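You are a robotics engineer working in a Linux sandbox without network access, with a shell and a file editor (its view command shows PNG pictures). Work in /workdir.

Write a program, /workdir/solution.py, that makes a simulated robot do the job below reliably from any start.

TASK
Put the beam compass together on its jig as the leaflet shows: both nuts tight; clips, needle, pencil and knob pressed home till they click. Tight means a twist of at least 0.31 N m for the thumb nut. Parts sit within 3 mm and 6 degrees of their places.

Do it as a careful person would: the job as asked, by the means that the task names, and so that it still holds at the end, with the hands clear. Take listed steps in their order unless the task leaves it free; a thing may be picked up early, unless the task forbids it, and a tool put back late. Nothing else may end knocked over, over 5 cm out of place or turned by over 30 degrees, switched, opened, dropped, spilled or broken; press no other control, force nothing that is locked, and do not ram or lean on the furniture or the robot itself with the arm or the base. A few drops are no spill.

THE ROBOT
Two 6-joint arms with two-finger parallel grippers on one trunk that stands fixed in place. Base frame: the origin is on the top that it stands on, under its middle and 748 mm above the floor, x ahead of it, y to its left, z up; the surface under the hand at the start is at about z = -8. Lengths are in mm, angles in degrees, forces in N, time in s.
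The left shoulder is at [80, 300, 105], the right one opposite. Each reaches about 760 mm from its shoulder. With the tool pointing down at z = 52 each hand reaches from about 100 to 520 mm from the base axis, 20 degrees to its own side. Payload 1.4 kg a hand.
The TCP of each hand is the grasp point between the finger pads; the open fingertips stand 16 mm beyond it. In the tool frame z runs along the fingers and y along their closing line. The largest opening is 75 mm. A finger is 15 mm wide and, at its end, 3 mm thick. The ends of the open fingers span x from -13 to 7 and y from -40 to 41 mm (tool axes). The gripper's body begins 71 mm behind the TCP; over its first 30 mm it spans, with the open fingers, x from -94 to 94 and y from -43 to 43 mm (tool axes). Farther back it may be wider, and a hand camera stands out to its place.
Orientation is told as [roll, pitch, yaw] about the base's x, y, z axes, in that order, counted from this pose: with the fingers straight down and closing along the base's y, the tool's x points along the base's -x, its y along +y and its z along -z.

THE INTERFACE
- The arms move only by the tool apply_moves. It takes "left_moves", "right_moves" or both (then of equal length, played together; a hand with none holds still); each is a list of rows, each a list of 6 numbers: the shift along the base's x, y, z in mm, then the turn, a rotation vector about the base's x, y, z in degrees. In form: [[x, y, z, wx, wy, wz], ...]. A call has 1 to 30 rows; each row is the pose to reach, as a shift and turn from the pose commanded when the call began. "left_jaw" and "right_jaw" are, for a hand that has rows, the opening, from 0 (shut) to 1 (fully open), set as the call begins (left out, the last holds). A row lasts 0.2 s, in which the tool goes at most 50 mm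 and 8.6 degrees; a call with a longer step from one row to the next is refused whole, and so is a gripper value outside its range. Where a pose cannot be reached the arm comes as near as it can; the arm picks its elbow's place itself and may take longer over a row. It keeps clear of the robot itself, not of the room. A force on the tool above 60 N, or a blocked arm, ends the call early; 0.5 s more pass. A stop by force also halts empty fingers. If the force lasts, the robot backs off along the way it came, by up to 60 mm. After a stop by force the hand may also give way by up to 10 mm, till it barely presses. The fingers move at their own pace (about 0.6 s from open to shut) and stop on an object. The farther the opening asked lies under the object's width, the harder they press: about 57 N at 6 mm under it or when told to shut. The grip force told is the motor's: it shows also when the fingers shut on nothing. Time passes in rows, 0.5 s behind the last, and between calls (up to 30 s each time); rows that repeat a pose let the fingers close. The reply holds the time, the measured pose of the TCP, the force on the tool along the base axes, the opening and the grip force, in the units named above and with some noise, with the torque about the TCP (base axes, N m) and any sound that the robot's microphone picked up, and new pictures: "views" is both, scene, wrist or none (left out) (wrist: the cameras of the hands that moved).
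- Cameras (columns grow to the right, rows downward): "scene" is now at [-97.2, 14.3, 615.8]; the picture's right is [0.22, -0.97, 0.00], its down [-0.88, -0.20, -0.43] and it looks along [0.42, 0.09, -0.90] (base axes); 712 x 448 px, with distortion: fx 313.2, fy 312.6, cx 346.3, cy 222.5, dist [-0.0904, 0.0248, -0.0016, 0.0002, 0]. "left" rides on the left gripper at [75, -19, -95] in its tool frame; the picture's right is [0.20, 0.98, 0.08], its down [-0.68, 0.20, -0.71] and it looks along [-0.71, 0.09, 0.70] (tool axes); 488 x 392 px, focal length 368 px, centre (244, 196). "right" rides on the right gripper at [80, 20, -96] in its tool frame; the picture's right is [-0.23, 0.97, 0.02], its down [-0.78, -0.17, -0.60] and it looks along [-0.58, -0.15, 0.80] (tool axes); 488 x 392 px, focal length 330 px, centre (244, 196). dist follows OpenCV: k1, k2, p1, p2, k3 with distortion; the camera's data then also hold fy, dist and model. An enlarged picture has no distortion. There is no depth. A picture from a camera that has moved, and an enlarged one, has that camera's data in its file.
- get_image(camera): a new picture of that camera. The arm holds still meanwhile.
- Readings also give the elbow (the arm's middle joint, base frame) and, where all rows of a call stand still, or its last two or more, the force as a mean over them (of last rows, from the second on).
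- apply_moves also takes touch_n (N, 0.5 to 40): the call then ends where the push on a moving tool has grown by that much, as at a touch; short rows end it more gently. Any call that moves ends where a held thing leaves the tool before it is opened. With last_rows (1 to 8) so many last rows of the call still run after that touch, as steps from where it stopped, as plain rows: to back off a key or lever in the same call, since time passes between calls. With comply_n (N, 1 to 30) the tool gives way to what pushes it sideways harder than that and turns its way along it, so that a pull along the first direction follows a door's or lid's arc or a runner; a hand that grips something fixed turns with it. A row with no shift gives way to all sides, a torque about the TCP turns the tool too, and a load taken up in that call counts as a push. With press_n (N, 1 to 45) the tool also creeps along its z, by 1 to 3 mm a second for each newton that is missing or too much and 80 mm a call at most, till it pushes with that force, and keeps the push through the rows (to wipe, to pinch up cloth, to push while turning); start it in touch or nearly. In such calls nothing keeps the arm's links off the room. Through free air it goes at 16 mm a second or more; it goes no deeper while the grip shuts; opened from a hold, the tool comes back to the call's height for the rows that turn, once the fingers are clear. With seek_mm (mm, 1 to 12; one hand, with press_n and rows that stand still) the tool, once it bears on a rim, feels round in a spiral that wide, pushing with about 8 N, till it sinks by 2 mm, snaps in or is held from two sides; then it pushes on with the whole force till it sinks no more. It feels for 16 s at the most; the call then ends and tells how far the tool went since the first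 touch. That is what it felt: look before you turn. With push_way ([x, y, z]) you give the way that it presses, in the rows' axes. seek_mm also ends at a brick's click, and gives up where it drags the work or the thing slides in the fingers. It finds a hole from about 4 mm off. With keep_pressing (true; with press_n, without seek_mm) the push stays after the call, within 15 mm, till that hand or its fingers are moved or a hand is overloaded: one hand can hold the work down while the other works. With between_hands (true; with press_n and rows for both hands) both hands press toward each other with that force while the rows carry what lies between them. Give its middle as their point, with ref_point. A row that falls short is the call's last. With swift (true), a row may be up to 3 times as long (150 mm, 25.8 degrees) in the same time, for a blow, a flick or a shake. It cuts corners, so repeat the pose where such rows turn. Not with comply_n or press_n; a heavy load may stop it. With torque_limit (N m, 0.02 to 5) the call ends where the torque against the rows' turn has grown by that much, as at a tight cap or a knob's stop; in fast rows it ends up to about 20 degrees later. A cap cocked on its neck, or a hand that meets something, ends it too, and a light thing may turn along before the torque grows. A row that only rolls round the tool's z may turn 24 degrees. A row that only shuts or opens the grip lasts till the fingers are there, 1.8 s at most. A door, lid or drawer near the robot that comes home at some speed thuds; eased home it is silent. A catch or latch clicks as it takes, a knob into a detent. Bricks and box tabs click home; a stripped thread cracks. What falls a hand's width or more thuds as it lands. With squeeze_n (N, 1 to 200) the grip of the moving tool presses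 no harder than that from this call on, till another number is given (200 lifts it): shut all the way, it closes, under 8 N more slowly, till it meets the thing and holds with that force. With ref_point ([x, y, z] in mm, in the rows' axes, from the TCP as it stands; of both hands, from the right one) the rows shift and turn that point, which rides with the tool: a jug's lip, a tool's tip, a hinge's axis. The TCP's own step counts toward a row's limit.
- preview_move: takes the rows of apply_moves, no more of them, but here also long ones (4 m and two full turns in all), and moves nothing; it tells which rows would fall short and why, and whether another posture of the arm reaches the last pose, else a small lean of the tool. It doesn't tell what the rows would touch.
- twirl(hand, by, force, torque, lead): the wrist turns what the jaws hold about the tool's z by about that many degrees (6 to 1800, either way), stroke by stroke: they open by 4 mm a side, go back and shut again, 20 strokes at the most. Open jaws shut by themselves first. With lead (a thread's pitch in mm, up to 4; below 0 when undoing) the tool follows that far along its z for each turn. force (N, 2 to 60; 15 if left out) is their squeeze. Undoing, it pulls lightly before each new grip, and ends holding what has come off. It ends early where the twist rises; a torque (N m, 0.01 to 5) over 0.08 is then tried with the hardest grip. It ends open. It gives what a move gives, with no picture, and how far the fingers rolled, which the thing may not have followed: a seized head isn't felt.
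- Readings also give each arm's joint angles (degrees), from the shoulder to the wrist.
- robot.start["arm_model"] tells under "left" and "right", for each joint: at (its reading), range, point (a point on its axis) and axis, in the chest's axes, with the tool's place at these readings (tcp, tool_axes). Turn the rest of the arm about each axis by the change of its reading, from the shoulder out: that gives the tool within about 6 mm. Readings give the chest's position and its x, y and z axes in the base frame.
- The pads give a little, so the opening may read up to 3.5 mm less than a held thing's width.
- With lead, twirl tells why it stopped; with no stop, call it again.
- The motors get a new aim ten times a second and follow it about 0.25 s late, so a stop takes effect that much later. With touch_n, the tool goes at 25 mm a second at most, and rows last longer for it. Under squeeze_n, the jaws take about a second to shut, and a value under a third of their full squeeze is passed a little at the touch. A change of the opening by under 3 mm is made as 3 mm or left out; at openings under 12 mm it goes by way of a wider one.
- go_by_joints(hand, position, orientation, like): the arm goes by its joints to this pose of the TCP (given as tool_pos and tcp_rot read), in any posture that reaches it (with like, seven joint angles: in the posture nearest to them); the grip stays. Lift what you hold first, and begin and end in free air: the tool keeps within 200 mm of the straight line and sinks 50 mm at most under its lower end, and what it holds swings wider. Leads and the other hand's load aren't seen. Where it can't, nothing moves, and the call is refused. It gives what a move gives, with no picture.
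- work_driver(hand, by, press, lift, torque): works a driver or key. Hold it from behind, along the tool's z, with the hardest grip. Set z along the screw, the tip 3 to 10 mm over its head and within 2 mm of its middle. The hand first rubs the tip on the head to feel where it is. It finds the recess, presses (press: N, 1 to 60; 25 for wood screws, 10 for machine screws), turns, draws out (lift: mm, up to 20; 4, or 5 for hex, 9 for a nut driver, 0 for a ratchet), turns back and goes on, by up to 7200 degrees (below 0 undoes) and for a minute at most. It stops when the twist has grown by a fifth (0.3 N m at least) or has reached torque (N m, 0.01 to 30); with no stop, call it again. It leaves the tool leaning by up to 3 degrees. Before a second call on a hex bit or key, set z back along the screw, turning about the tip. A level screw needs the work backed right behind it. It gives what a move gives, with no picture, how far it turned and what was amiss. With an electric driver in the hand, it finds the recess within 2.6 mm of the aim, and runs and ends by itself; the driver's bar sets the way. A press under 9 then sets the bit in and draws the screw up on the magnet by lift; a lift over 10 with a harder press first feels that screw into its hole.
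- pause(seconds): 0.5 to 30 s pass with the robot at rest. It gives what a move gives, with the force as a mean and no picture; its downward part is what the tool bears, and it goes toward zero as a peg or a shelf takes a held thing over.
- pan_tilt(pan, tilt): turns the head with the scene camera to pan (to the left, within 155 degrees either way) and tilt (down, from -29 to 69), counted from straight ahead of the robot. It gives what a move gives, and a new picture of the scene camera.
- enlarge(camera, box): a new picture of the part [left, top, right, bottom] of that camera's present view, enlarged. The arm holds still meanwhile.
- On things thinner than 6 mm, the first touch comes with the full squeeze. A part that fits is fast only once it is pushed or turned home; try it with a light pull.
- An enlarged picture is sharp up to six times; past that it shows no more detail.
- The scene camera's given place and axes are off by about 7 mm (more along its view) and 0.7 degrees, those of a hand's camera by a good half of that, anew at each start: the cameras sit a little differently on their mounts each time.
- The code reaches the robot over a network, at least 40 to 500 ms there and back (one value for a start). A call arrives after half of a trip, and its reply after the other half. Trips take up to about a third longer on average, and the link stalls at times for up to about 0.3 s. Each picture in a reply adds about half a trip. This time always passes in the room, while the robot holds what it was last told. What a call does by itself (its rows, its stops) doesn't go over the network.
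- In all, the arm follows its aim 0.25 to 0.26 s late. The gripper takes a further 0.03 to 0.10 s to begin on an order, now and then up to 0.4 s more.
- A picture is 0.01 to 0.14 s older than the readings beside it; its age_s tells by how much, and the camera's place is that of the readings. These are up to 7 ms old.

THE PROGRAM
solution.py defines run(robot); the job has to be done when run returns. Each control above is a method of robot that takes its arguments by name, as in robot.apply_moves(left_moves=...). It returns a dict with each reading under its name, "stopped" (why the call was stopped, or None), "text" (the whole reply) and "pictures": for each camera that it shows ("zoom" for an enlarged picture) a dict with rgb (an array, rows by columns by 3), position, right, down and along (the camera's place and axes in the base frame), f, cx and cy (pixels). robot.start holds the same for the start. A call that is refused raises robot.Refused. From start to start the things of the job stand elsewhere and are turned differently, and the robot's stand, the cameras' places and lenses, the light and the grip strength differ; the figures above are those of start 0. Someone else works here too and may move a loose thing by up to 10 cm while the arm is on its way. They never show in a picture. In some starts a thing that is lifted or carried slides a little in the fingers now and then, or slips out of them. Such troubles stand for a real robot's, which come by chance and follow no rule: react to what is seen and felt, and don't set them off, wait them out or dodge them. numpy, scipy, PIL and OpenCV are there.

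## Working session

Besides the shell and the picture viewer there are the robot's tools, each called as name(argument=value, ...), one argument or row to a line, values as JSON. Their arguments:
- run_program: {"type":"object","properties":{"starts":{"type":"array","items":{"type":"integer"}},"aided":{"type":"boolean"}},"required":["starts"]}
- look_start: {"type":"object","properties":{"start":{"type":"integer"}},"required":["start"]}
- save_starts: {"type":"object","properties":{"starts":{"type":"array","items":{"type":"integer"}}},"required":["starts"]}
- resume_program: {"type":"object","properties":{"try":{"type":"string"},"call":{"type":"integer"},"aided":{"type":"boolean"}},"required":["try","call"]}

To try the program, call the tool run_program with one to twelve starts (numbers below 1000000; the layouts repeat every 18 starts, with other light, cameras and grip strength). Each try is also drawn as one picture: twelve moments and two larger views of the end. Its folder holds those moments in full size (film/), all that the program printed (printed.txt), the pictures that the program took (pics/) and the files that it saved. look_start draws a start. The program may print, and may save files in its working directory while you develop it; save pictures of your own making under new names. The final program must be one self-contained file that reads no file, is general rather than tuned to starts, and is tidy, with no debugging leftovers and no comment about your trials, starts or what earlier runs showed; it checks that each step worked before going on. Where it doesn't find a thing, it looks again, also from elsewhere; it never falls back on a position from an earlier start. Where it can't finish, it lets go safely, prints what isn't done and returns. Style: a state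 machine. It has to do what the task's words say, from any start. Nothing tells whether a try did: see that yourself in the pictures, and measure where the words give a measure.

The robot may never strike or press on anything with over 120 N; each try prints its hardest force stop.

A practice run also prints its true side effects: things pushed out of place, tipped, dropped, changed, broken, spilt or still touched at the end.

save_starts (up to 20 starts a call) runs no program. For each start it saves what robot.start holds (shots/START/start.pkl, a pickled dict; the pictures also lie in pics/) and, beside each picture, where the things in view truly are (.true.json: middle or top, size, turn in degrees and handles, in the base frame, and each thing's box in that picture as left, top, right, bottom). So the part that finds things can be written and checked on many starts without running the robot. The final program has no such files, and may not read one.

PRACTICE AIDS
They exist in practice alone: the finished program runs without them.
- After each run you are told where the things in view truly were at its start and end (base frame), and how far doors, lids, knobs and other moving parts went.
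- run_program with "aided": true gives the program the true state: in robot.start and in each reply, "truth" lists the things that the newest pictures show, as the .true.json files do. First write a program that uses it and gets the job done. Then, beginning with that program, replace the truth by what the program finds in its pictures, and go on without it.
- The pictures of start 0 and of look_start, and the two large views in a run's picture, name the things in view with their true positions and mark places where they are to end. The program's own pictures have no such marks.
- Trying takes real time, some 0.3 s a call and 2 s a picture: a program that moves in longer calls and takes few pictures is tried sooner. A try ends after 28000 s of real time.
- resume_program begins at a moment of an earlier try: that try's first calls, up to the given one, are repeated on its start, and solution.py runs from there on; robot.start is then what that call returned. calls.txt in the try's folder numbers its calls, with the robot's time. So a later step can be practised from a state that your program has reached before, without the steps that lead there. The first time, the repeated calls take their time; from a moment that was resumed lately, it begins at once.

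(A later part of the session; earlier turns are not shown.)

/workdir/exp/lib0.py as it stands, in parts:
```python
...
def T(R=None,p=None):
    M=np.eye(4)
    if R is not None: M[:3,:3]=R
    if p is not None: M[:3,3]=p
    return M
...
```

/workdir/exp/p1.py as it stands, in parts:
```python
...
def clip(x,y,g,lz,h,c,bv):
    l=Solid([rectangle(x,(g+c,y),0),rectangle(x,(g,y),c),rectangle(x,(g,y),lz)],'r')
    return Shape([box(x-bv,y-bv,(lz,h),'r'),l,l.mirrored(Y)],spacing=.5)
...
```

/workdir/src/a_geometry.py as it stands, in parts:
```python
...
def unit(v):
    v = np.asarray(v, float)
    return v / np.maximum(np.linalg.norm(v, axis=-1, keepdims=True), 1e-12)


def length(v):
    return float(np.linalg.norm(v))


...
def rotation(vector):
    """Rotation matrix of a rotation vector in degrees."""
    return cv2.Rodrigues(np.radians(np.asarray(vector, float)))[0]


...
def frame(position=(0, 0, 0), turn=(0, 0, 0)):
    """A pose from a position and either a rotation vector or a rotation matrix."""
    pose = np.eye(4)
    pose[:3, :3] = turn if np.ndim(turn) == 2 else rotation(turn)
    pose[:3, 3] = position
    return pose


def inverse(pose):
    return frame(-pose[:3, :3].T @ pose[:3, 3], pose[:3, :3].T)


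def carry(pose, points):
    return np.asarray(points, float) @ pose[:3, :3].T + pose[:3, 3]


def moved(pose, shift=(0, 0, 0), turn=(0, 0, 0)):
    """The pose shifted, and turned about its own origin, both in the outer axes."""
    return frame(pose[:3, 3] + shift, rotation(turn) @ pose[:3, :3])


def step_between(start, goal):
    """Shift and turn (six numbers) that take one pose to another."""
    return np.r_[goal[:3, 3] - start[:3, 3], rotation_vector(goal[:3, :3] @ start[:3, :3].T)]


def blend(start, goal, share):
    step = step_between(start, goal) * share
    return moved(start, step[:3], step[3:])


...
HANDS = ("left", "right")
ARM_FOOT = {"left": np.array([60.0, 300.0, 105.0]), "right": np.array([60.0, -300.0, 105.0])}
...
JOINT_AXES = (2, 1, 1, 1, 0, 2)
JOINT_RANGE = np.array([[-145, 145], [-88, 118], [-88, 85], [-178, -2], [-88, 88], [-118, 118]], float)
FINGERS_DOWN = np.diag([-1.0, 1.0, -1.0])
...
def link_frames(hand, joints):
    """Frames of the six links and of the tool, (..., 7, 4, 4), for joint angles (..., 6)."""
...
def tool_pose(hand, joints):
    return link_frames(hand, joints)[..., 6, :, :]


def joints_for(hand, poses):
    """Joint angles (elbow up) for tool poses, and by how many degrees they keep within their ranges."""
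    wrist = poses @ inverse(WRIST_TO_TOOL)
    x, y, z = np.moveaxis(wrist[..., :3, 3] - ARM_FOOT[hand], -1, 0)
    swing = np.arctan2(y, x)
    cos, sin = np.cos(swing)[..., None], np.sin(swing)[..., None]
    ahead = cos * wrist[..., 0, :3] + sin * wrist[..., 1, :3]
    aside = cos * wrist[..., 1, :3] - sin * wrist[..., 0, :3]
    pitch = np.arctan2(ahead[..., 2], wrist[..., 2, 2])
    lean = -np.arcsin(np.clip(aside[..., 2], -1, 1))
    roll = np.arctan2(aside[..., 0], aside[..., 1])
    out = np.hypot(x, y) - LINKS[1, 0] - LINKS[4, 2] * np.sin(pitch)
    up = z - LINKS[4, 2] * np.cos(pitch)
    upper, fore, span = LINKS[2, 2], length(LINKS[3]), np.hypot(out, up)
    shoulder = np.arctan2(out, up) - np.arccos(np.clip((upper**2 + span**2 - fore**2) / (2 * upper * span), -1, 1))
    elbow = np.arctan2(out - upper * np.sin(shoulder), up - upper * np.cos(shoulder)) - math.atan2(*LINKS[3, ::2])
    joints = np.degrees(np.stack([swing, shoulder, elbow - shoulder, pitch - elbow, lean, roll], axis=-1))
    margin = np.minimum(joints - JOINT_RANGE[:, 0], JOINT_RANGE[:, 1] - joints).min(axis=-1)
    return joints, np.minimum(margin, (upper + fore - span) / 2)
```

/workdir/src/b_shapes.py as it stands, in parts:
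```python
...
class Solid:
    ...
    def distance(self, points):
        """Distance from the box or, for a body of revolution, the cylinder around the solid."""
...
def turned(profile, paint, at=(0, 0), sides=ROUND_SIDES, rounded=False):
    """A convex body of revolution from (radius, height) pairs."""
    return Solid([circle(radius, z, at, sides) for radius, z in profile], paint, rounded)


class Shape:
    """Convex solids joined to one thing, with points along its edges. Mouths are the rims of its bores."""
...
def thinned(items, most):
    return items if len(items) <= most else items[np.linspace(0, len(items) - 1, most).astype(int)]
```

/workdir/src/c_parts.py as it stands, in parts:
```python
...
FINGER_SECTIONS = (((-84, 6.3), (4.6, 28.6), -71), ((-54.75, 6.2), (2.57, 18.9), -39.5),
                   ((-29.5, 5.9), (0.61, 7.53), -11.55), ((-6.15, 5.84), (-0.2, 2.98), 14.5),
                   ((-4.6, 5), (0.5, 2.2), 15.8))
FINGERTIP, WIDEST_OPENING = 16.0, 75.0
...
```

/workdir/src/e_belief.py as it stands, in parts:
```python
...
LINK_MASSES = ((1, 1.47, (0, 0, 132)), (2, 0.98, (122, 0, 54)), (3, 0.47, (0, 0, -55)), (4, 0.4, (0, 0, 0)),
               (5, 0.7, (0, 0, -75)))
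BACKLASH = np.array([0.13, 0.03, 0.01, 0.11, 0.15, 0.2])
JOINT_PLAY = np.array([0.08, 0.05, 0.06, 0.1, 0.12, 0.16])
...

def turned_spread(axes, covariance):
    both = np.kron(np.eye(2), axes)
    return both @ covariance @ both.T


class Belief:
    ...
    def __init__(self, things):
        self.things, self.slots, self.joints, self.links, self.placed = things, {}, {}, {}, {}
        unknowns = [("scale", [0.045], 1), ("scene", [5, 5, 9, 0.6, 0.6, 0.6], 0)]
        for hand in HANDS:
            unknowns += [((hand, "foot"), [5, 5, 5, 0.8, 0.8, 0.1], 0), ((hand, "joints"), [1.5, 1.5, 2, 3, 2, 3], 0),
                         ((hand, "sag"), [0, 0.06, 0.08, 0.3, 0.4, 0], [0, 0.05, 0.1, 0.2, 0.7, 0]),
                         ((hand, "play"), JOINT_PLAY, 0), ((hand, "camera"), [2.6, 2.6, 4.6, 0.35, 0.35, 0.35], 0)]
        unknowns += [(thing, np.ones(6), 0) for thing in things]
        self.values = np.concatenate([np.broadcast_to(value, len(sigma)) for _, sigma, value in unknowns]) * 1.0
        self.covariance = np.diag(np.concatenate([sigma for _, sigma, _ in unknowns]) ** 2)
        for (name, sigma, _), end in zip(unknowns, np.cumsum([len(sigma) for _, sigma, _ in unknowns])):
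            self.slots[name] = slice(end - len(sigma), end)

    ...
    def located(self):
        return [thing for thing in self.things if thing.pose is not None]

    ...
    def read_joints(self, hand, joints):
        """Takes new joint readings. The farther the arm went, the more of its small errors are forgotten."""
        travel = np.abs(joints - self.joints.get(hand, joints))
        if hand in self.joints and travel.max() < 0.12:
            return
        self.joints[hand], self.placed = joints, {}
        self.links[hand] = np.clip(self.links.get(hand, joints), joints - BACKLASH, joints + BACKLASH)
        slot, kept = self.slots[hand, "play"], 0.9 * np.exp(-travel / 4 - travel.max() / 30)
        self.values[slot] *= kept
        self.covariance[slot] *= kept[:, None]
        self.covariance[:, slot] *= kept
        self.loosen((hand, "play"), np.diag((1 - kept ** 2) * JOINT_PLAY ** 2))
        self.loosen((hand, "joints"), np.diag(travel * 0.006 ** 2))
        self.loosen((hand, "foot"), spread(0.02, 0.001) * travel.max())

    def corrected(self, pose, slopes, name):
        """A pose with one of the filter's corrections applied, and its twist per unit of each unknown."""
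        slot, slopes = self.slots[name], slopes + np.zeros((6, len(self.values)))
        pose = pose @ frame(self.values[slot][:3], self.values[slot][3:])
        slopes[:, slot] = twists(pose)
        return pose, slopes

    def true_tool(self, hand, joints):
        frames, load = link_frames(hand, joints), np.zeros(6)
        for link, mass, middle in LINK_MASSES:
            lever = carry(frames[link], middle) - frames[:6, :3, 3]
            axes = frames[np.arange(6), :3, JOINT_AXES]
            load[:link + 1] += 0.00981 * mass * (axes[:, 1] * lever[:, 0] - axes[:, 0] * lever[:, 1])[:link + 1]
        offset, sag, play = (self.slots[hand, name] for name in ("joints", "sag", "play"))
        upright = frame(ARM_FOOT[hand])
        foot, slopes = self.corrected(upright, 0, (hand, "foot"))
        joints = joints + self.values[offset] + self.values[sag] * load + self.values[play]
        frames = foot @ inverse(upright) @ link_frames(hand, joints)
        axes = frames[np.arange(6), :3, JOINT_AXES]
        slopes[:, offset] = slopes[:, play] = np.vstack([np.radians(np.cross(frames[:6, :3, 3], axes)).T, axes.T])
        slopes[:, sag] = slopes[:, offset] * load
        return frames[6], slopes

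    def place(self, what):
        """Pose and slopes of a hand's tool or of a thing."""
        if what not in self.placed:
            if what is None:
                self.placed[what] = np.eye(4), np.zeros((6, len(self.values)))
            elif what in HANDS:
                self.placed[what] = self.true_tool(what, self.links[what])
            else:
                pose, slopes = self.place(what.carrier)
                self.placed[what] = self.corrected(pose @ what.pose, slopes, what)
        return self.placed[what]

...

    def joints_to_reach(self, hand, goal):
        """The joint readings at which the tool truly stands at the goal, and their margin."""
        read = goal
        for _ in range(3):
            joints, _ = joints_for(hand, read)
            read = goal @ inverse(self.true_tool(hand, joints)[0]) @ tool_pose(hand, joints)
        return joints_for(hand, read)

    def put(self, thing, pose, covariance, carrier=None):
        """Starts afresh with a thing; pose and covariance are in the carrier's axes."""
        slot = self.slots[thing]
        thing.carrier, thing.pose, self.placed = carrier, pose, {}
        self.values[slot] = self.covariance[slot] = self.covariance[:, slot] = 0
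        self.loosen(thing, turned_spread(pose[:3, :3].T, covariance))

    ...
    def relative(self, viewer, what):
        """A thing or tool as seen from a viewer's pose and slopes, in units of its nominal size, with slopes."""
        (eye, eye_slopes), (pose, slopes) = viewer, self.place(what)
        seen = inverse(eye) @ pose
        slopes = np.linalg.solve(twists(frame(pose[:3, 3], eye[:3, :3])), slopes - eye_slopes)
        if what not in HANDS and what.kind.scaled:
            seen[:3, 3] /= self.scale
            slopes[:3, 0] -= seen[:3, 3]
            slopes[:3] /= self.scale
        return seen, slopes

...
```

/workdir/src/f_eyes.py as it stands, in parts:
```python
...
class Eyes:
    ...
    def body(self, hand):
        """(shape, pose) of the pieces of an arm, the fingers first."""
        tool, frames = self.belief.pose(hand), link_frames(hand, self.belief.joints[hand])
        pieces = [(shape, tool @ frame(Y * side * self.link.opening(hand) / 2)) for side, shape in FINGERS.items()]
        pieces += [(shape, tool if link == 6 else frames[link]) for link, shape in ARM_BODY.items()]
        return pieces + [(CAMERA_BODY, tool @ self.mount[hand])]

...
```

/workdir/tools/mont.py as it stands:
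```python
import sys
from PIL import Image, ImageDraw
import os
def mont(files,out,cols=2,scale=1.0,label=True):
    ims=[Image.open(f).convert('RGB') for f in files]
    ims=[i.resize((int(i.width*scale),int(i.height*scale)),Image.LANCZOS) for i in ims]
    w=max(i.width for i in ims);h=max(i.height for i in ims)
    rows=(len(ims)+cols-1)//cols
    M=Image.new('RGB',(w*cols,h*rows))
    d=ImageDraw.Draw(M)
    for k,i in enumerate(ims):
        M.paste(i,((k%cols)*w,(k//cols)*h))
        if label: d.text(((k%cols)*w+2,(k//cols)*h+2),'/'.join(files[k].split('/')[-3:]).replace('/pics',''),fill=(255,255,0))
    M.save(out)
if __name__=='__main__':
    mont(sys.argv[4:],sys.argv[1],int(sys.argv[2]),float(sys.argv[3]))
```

View /workdir/tmp/a.png

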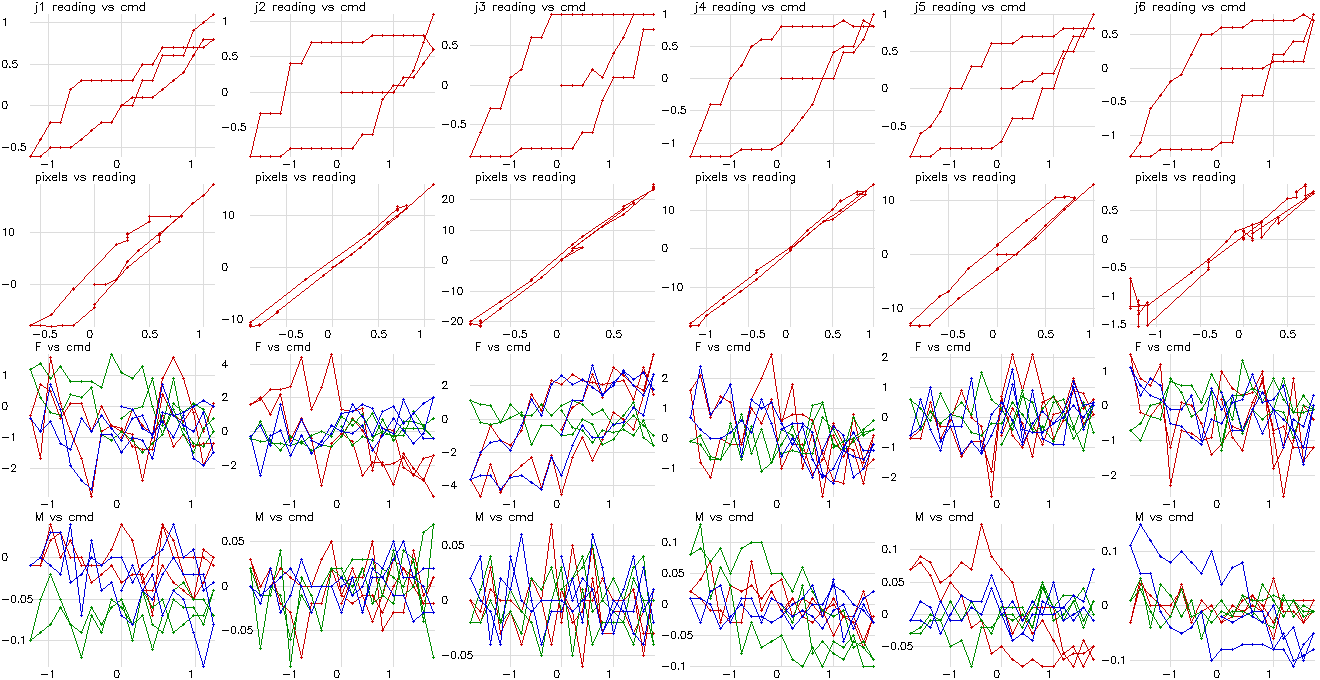

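```bash
cd /workdir && python3 - <<'E'
import re
p='src/a_geometry.py'; s=open(p).read()
s=s.replace('''def joints_for(hand, poses):
    """Joint angles (elbow up) for tool poses, and by how many degrees they keep within their ranges."""''','''def joint_axes(frames):
    return np.stack([frames[..., k, :3, axis] for k, axis in enumerate(JOINT_AXES)], axis=-2)


def joint_slopes(frames, point):
    """Shift of a point that rides on the tool, and turn of the tool, per degree of each joint."""
    axes = joint_axes(frames)
    return np.vstack([np.radians(np.cross(axes, point - frames[:6, :3, 3])).T, axes.T])


def joints_for(hand, poses):
    """Joint angles (elbow up) for tool poses, and the mm by which the arm could still stretch."""''')
s=s.replace('''    joints = np.degrees(np.stack([swing, shoulder, elbow - shoulder, pitch - elbow, lean, roll], axis=-1))
    margin = np.minimum(joints - JOINT_RANGE[:, 0], JOINT_RANGE[:, 1] - joints).min(axis=-1)
    return joints, np.minimum(margin, (upper + fore - span) / 2)''','''    joints = np.stack([swing, shoulder, elbow - shoulder, pitch - elbow, lean, roll], axis=-1)
    return np.degrees(joints), upper + fore - span''')
open(p,'w').write(s)
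p='src/e_belief.py'; s=open(p).read()
a=s.index('    def true_tool'); b=s.index('    def place(')
s=s[:a]+'''    def joint_errors(self, hand, joints):
        offset, sag, play = (self.values[self.slots[hand, name]] for name in ("joints", "sag", "play"))
        return offset + sag * joint_loads(hand, joints) + play

    def footing(self, hand):
        """The motion that takes an arm from where it is meant to stand to where it does, with slopes."""
        foot, slopes = self.corrected(frame(ARM_FOOT[hand]), 0, (hand, "foot"))
        return foot @ frame(-ARM_FOOT[hand]), slopes

    def frames(self, hand, joints):
        """The true frames of the links and the tool at these joint readings."""
        return self.footing(hand)[0] @ link_frames(hand, joints + self.joint_errors(hand, joints))

    def true_tool(self, hand, joints):
        frames, slopes = self.frames(hand, joints), self.footing(hand)[1]
        for name, factor in (("joints", 1), ("play", 1), ("sag", joint_loads(hand, joints))):
            slopes[:, self.slots[hand, name]] = joint_slopes(frames, 0) * factor
        return frames[6], slopes

'''+s[b:]
a=s.index('    def joints_to_reach'); b=s.index('    def put(')
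s=s[:a]+'''    def joints_to_reach(self, hand, goals):
        """The joint readings at which the tool truly stands at the goals, and how far they are from their limits."""
        joints, stretch = joints_for(hand, inverse(self.footing(hand)[0]) @ goals)
        joints = joints - self.joint_errors(hand, joints - self.values[self.slots[hand, "joints"]])
        margins = np.minimum(joints - JOINT_RANGE[:, 0], JOINT_RANGE[:, 1] - joints).min(axis=-1)
        return joints, np.minimum(margins, stretch / 2)

'''+s[b:]
s=s.replace('''def turned_spread(''','''def joint_loads(hand, joints):
    """The torque of the arm's weight about each joint, in N m."""
    frames, loads = link_frames(hand, joints), np.zeros(np.shape(joints))
    axes = joint_axes(frames)
    for link, mass, middle in LINK_MASSES:
        lever = (frames[..., link, :3, :] @ (*middle, 1))[..., None, :] - frames[..., :6, :3, 3]
        torques = 0.00981 * mass * (axes[..., 1] * lever[..., 0] - axes[..., 0] * lever[..., 1])
        loads[..., :link + 1] += torques[..., :link + 1]
    return loads


def turned_spread(''')
s=s.replace('''        if hand in self.joints and travel.max() < 0.12:
            return
''','')
s=s.replace('BACKLASH = np.array([0.13, 0.03, 0.01, 0.11, 0.15, 0.2])','BACKLASH = np.array([0.14, 0.02, 0.02, 0.08, 0.14, 0.15])')
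s=s.replace('''        unknowns += [(thing, np.ones(6), 0) for thing in things]
''','''        for thing in things:
            unknowns += [(thing, np.ones(6), 0), ((thing, "size"), [0.001 + 0.08 / thing.kind.shape.radius], 0)]
''')
s=s.replace('''        if what not in HANDS and what.kind.scaled:
            seen[:3, 3] /= self.scale
            slopes[:3, 0] -= seen[:3, 3]
            slopes[:3] /= self.scale
''','''        if what not in HANDS:
            size = self.size(what) + self.values[self.slots[what, "size"]]
            seen[:3, 3] /= size
            slopes[:3, self.slots[what, "size"].start] -= seen[:3, 3]
            slopes[:3, self.slots["scale"].start] -= seen[:3, 3] * what.kind.scaled
            slopes[:3] /= size
''')
open(p,'w').write(s)
E
cat > src/g_arms.py <<'E'


# --------------------------------------------------------------------------- moving

JOINT_SIGNS = {"left": np.array([-1, 1, 1, 1, 1, 1]), "right": np.array([1, 1, 1, 1, -1, -1])}
JOINT_ZEROS = np.array([0, -0.12, 90, 90, 90, 0])
FRICTION_LAG = np.array([0.5, 1.05, 1.15, 0.9, 0.8, 0.75])
SLOWNESS = np.array([0, 0, 0, 0.6, 0.7, 0.7])
SHORT_PULSE_GAIN = np.array([0.3, 0.35, 0.5, 0.3, 0.25, 0.35])
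LONG_PULSE_GAIN = np.array([0.8, 1, 1, 0.85, 0.72, 0.8])
PARKED = {"left": np.array([15.0, -15, -20, -12, 0, 0]), "right": np.array([-15.0, -15, -20, -12, 0, 0])}
MOST_ROWS = 30


class Trouble(Exception):
    """A step cannot go on as planned."""


class Link:
    """The robot's controls and its latest readings."""

    def __init__(self, robot):
        self.robot, self.reading = robot, robot.start

    def call(self, name, **arguments):
        try:
            reply = getattr(self.robot, name)(**arguments)
        except self.robot.Refused as refusal:
            raise Trouble(f"{name} was refused: {refusal}") from refusal
        if "left_tool_pos" in reply:
            self.reading = reply
        return reply

    def tool(self, hand):
        roll, pitch, yaw = self.reading[f"{hand}_tcp_rot"]
        axes = rotation(Z * yaw) @ rotation(Y * pitch) @ rotation(X * roll) @ FINGERS_DOWN
        return frame(self.reading[f"{hand}_tool_pos"], axes)

    def joints(self, hand):
        """The joint readings, made finer by the reading of the tool's place."""
        joints = (np.delete(self.reading[f"{hand}_joint angles"], 2) - JOINT_ZEROS) * JOINT_SIGNS[hand]
        frames = link_frames(hand, joints)
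        slopes, miss = joint_slopes(frames, frames[6, :3, 3])[:3], (self.tool(hand) - frames[6])[:3, 3]
        return joints + slopes.T @ np.linalg.solve(slopes @ slopes.T + 9 * np.eye(3), miss)

    def opening(self, hand):
        return self.reading[f"{hand}_opening"]

    def force(self, hand):
        return np.array(self.reading[f"{hand}_wrist_force"])

    def moment(self, hand):
        return np.array(self.reading[f"{hand}_moment"])


@lru_cache
def finger_probes(opening):
    """Balls (x, y, z, radius) over both fingers, in the tool frame."""
    sections = np.array([(*xs, *ys, z) for xs, ys, z in FINGER_SECTIONS])
    balls = []
    for z in (15.8, 13, 9, 4, -2, -9, -17, -26, -36, -47, -59):
        x0, x1, y0, y1 = (np.interp(z, sections[:, 4], column) for column in sections.T[:4])
        xs = np.linspace(x0, x1, 2 + int((x1 - x0) / (6 - z / 10)))
        balls += [(x, side * (opening / 2 + y), z, (16 - z) / 20) for x in xs for y in (y0, y1) for side in (-1, 1)]
    return np.array(balls)


class Room:
    """Tells how far an arm and its load keep from everything else."""

    GRIPPER = [(x, y, -88, 23) for x in (-79, -53, -27, -1) for y in (-28, 0, 28)] + [(-44, 0, -130, 42)]

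    def __init__(self, belief, eyes, jig):
        self.belief, self.eyes, self.jig = belief, eyes, jig
        self.fixtures = [(MAST, frame(), 1)]

    def table(self):
        return self.belief.pose(self.jig) if self.jig.pose is not None else frame()

    def obstacles(self, hand, ignored=()):
        things = [(thing.kind.shape, self.belief.pose(thing), self.belief.size(thing))
                  for thing in self.belief.located() if thing.carrier != hand and thing not in ignored]
        other_arm = [(shape, pose, 1) for other in HANDS if other != hand for shape, pose in self.eyes.body(other)]
        return things + other_arm + self.fixtures

    def hand_probes(self, hand, opening):
        camera = carry(self.eyes.mount[hand], -14 * Z)
        bracket = [(*(camera * (share, share, 1)), radius) for share, radius in ((0.3, 20), (0.6, 22), (1, 30))]
        return np.vstack([finger_probes(round(opening)), self.GRIPPER, bracket])

    def load_probes(self, thing, pose):
        points = carry(pose, thinned(thing.kind.shape.points, 120) * self.belief.scale)
        return np.c_[points, np.zeros(len(points))]

    def distances(self, points, obstacles):
        """Distance of each point from the table and the obstacles; exact up to 70 mm."""
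        nearest = carry(inverse(self.table()), points)[:, 2]
        low, high = points.min(axis=0), points.max(axis=0)
        for shape, pose, size in obstacles:
            middle = carry(pose, shape.middle * size)
            if length(middle - np.clip(middle, low, high)) < shape.radius * size + 70:
                local = np.float32(carry(inverse(pose), points) / size)
                near = np.flatnonzero(np.all((local > shape.low - 70) & (local < shape.high + 70), axis=1))
                for solid in shape.solids:
                    nearest[near] = np.minimum(nearest[near], solid.distance(local[near]) * size)
        return nearest

    def gaps(self, hand, joints, probes, obstacles):
        """The narrowest gap at each row of joint angles."""
        frames = self.belief.frames(hand, np.atleast_2d(joints))
        groups = {6: probes, **ARM_PROBES}
        points = np.hstack([np.c_[balls[:, :3], np.ones(len(balls))] @ frames[:, link, :3].transpose(0, 2, 1)
                            for link, balls in groups.items()])
        radii = np.concatenate([balls[:, 3] for balls in groups.values()])
        return (self.distances(points.reshape(-1, 3), obstacles).reshape(len(frames), -1) - radii).min(axis=1)


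class Arm:
    """Moves one arm to true poses, leading each joint by the lag that its friction causes."""

    def __init__(self, hand, link, belief, room):
        self.hand, self.link, self.belief, self.room = hand, link, belief, room
        self.told, self.ways = link.tool(hand), np.zeros(6)
        self.lags = {way: FRICTION_LAG.copy() for way in (-1, 1)}
        belief.read_joints(hand, link.joints(hand))

    @property
    def joints(self):
        return self.belief.links[self.hand]

    @property
    def pose(self):
        return self.belief.pose(self.hand)

    @property
    def opening(self):
        return self.link.opening(self.hand)

    def held(self):
        return [thing for thing in self.belief.located() if thing.carrier == self.hand]

    def call(self, name, **arguments):
        reply = self.link.call(name, **arguments)
        self.belief.read_joints(self.hand, self.link.joints(self.hand))
        return reply

    def relax(self):
        """Tells the arm to stay where it is, which ends every push and makes its commanded pose known."""
        reading, told = self.link.reading, self.link.tool(self.hand)
        self.call("go_by_joints", hand=self.hand, position=reading[f"{self.hand}_tool_pos"],
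                  orientation=reading[f"{self.hand}_tcp_rot"], like=reading[f"{self.hand}_joint angles"])
        self.told = told

    def play(self, commands, opening=None, **options):
        """Commands these joint angles, one row each."""
        if opening is not None:
            options[f"{self.hand}_jaw"] = float(np.clip(opening / WIDEST_OPENING, 0, 1))
        poses = tool_pose(self.hand, np.clip(commands, *JOINT_RANGE.T))
        for part in np.array_split(poses, math.ceil(len(poses) / MOST_ROWS)):
            rows = [step_between(self.told, pose).tolist() for pose in part]
            reply = self.call("apply_moves", **{f"{self.hand}_moves": rows}, **options)
            self.told = part[-1]
            if reply["stopped"]:
                self.relax()
                raise Trouble(f"the {self.hand} arm was stopped: {reply['stopped']}")
        return reply

    def lead(self):
        return self.ways * np.where(self.ways > 0, self.lags[1], self.lags[-1])

    def resting(self, joints):
        """A command that leaves the arm at these joint angles, each motor at the end of its slack."""
        return joints + self.ways * BACKLASH + 0.3 * self.lead()

    def set_jaw(self, opening, **options):
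        self.play([self.resting(self.joints)] * 3, opening, **options)

    def follow(self, waypoints, pace, opening=None, **options):
        """Goes through these joint angles at a pace in mm per row."""
        corners = np.vstack([self.joints, waypoints])
        fine = np.vstack([np.linspace(a, b, 5)[1:] for a, b in zip(corners, corners[1:])])
        fine = np.vstack([corners[:1], fine])
        places = tool_pose(self.hand, fine)[:, :3, 3]
        spans = np.maximum(np.linalg.norm(np.diff(places, axis=0), axis=1), 4.5 * np.abs(np.diff(fine, axis=0)).sum(axis=1) ** 1 * (pace > 12))
        way = np.r_[0, np.cumsum(spans + 1e-6)]
        shares = np.linspace(0, 1, math.ceil(1.2 * way[-1] / pace) + 1)[1:]
        shares -= 0.2 * np.sin(2 * np.pi * shares) / (2 * np.pi)
        path = np.array([np.interp(shares * way[-1], way, column) for column in fine.T]).T
        commands, reached = [], self.joints
        for joints in path:
            step = np.where(np.abs(joints - reached) > 0.12, joints - reached, 0)
            self.ways, reached = np.where(step, np.sign(step), self.ways), reached + step
            commands.append(reached + self.ways * BACKLASH + self.lead() + np.clip(SLOWNESS * step, -1, 1))
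        commands += [reached + self.ways * BACKLASH + self.lead()] * (4 if pace > 12 else 2) + [self.resting(reached)]
        return self.play(commands, opening, **options)

    def slide(self, goal, pace=5, **options):
        """Moves the tool along a straight line."""
        count = 1 + int(length(step_between(self.pose, goal)) / 12)
        poses = np.array([blend(self.pose, goal, k / count) for k in range(1, count + 1)])
        joints = np.clip(self.belief.joints_to_reach(self.hand, poses)[0], *(JOINT_RANGE + (1, -1)).T)
        return self.follow(joints, pace, **options)

    def raised(self, joints, height):
        """Joint angles with the wrist higher and nearer to the shoulder, the tool turned as little as may be."""
        pose = tool_pose(self.hand, joints)
        outward = (link_frames(self.hand, joints)[3, :3, 3] - ARM_FOOT[self.hand]) * (1, 1, 0)
        inward = np.clip((length(outward) - 280) / 200, 0, 1) * max(height - 50, 0)
        return np.clip(joints_for(self.hand, moved(pose, Z * height - unit(outward) * inward))[0],
                       *(JOINT_RANGE + (3, -3)).T)

    def travel(self, goal, opening=None):
        """Goes to joint angles through free air, rising as far as is needed."""
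        probes = [self.room.hand_probes(self.hand, max(self.opening, opening or 0))]
        probes = np.vstack(probes + [self.room.load_probes(thing, thing.pose) for thing in self.held()])
        obstacles = self.room.obstacles(self.hand)
        ends, routes = self.room.gaps(self.hand, [self.joints, goal], probes, obstacles), []
        for height in (0, 40, 80, 130, 190, 260):
            corners = [self.joints, *(self.raised(end, height) for end in (self.joints, goal) if height), goal]
            path = np.vstack([np.linspace(a, b, 3 + int(np.abs(b - a).max() / 3)) for a, b in zip(corners, corners[1:])])
            places = tool_pose(self.hand, path)[:, :3, 3]
            wanted = [gap - 1 + 0.3 * np.linalg.norm((places - end) * (1, 1, 0.1), axis=1)
                      for gap, end in zip(ends, places[[0, -1]])]
            gaps = self.room.gaps(self.hand, path, probes, obstacles)
            routes.append((max((np.minimum(np.minimum(*wanted), 25) - gaps).max(), 0), height, gaps.min(), corners[1:]))
            if routes[-1][0] == 0:
                break
        _, _, narrowest, corners = min(routes)
        if narrowest < min(ends.min() - 2, 4):
            raise Trouble(f"the {self.hand} arm has no free way")
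        self.follow(corners, 30, opening)

    def nudge(self, steps):
        """Turns the joints by small steps, with pulses just beyond their friction."""
        before, moving, short = self.belief.joints[self.hand], steps != 0, np.abs(steps) < 0.3
        self.ways = np.where(moving, np.sign(steps), self.ways)
        wanted = np.maximum((self.joints + steps - before) * self.ways + BACKLASH, 0.03)
        gain, rest = np.where(short, SHORT_PULSE_GAIN, LONG_PULSE_GAIN), self.resting(self.joints + steps)
        extra = np.minimum(wanted * (1 / gain - 1), np.where(short, 1.2, 0.3)) + 0.12 * short
        pulse = np.where(moving, before + self.lead() + self.ways * (wanted + extra), rest)
        self.play([pulse] + [np.where(short, rest, pulse)] * (0 if short.all() else 3) + [rest])
        missed = wanted - (self.belief.joints[self.hand] - before) * self.ways
        for way, lags in self.lags.items():
            lags += moving * (self.ways == way) * np.clip(0.4 * missed / gain, -0.2, 0.2)
            np.clip(lags, FRICTION_LAG - 0.7, FRICTION_LAG + 0.9, out=lags)

    def correct(self, miss, point, tolerance):
        """Takes away a small shift and turn of a point on the tool, sparing the joints that cannot step so finely."""
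        slopes = joint_slopes(self.belief.frames(self.hand, self.joints), point)
        slopes, miss, choices = np.linalg.solve(tolerance, slopes), np.linalg.solve(tolerance, miss), []
        scatter = np.sum(slopes ** 2, axis=0) * np.array([0.12, 0.12, 0.14, 0.05, 0.05, 0.08]) ** 2
        for used in list(itertools.product((0, 1), repeat=6))[1:]:
            steps = np.linalg.solve((slopes * used).T @ (slopes * used) + 0.02 * np.eye(6), (slopes * used).T @ miss)
            choices.append((np.sum((slopes @ steps - miss) ** 2) + scatter @ used, steps))
        steps = min(choices, key=lambda each: each[0])[1]
        if np.abs(steps).max() > 2.5:
            self.follow([self.joints + steps], 4)
        else:
            self.nudge(steps)
E
cat >> src/c_parts.py <<'E'
ARM_PROBES = {2: np.array([(x, 0, 60, 48) for x in (60, 120, 180, 245)]), 3: np.array([(20, 0, -65, 58)])}
MAST = Shape([turned([(60, -20), (60, 25)], "black"), box((-120, 30), 35, (0, 700), "black")], spacing=100)
E
sed -i 's/ \*\* 1 \* (pace > 12))/ * (pace > 12))/' src/g_arms.py
python3 tools/mont.py tmp/a.png 2 1.0 $(ls runs/00[4-7]*start0/pics/*zoom* | head -0) start0/pics/000_left.png start0/pics/000_right.png; ls runs/013_start0 runs/013_start0/film; head -5 runs/013_start0/calls.txt | cut -c1-250
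```

```text
runs/013_start0:
calls.txt
film
film.png
hyst.pkl
printed.txt
solution.py

runs/013_start0/film:
00_0s.png
01_22s.png
02_40s.png
03_62s.png
04_85s.png
05_108s.png
06_129s.png
07_160s.png
08_198s.png
09_246s.png
10_290s.png
11_326s.png
1 1.1 s go_by_joints
2 1.9 s go_by_joints
3 2.9 s apply_moves
4 3.0 s enlarge
5 4.1 s apply_moves
```

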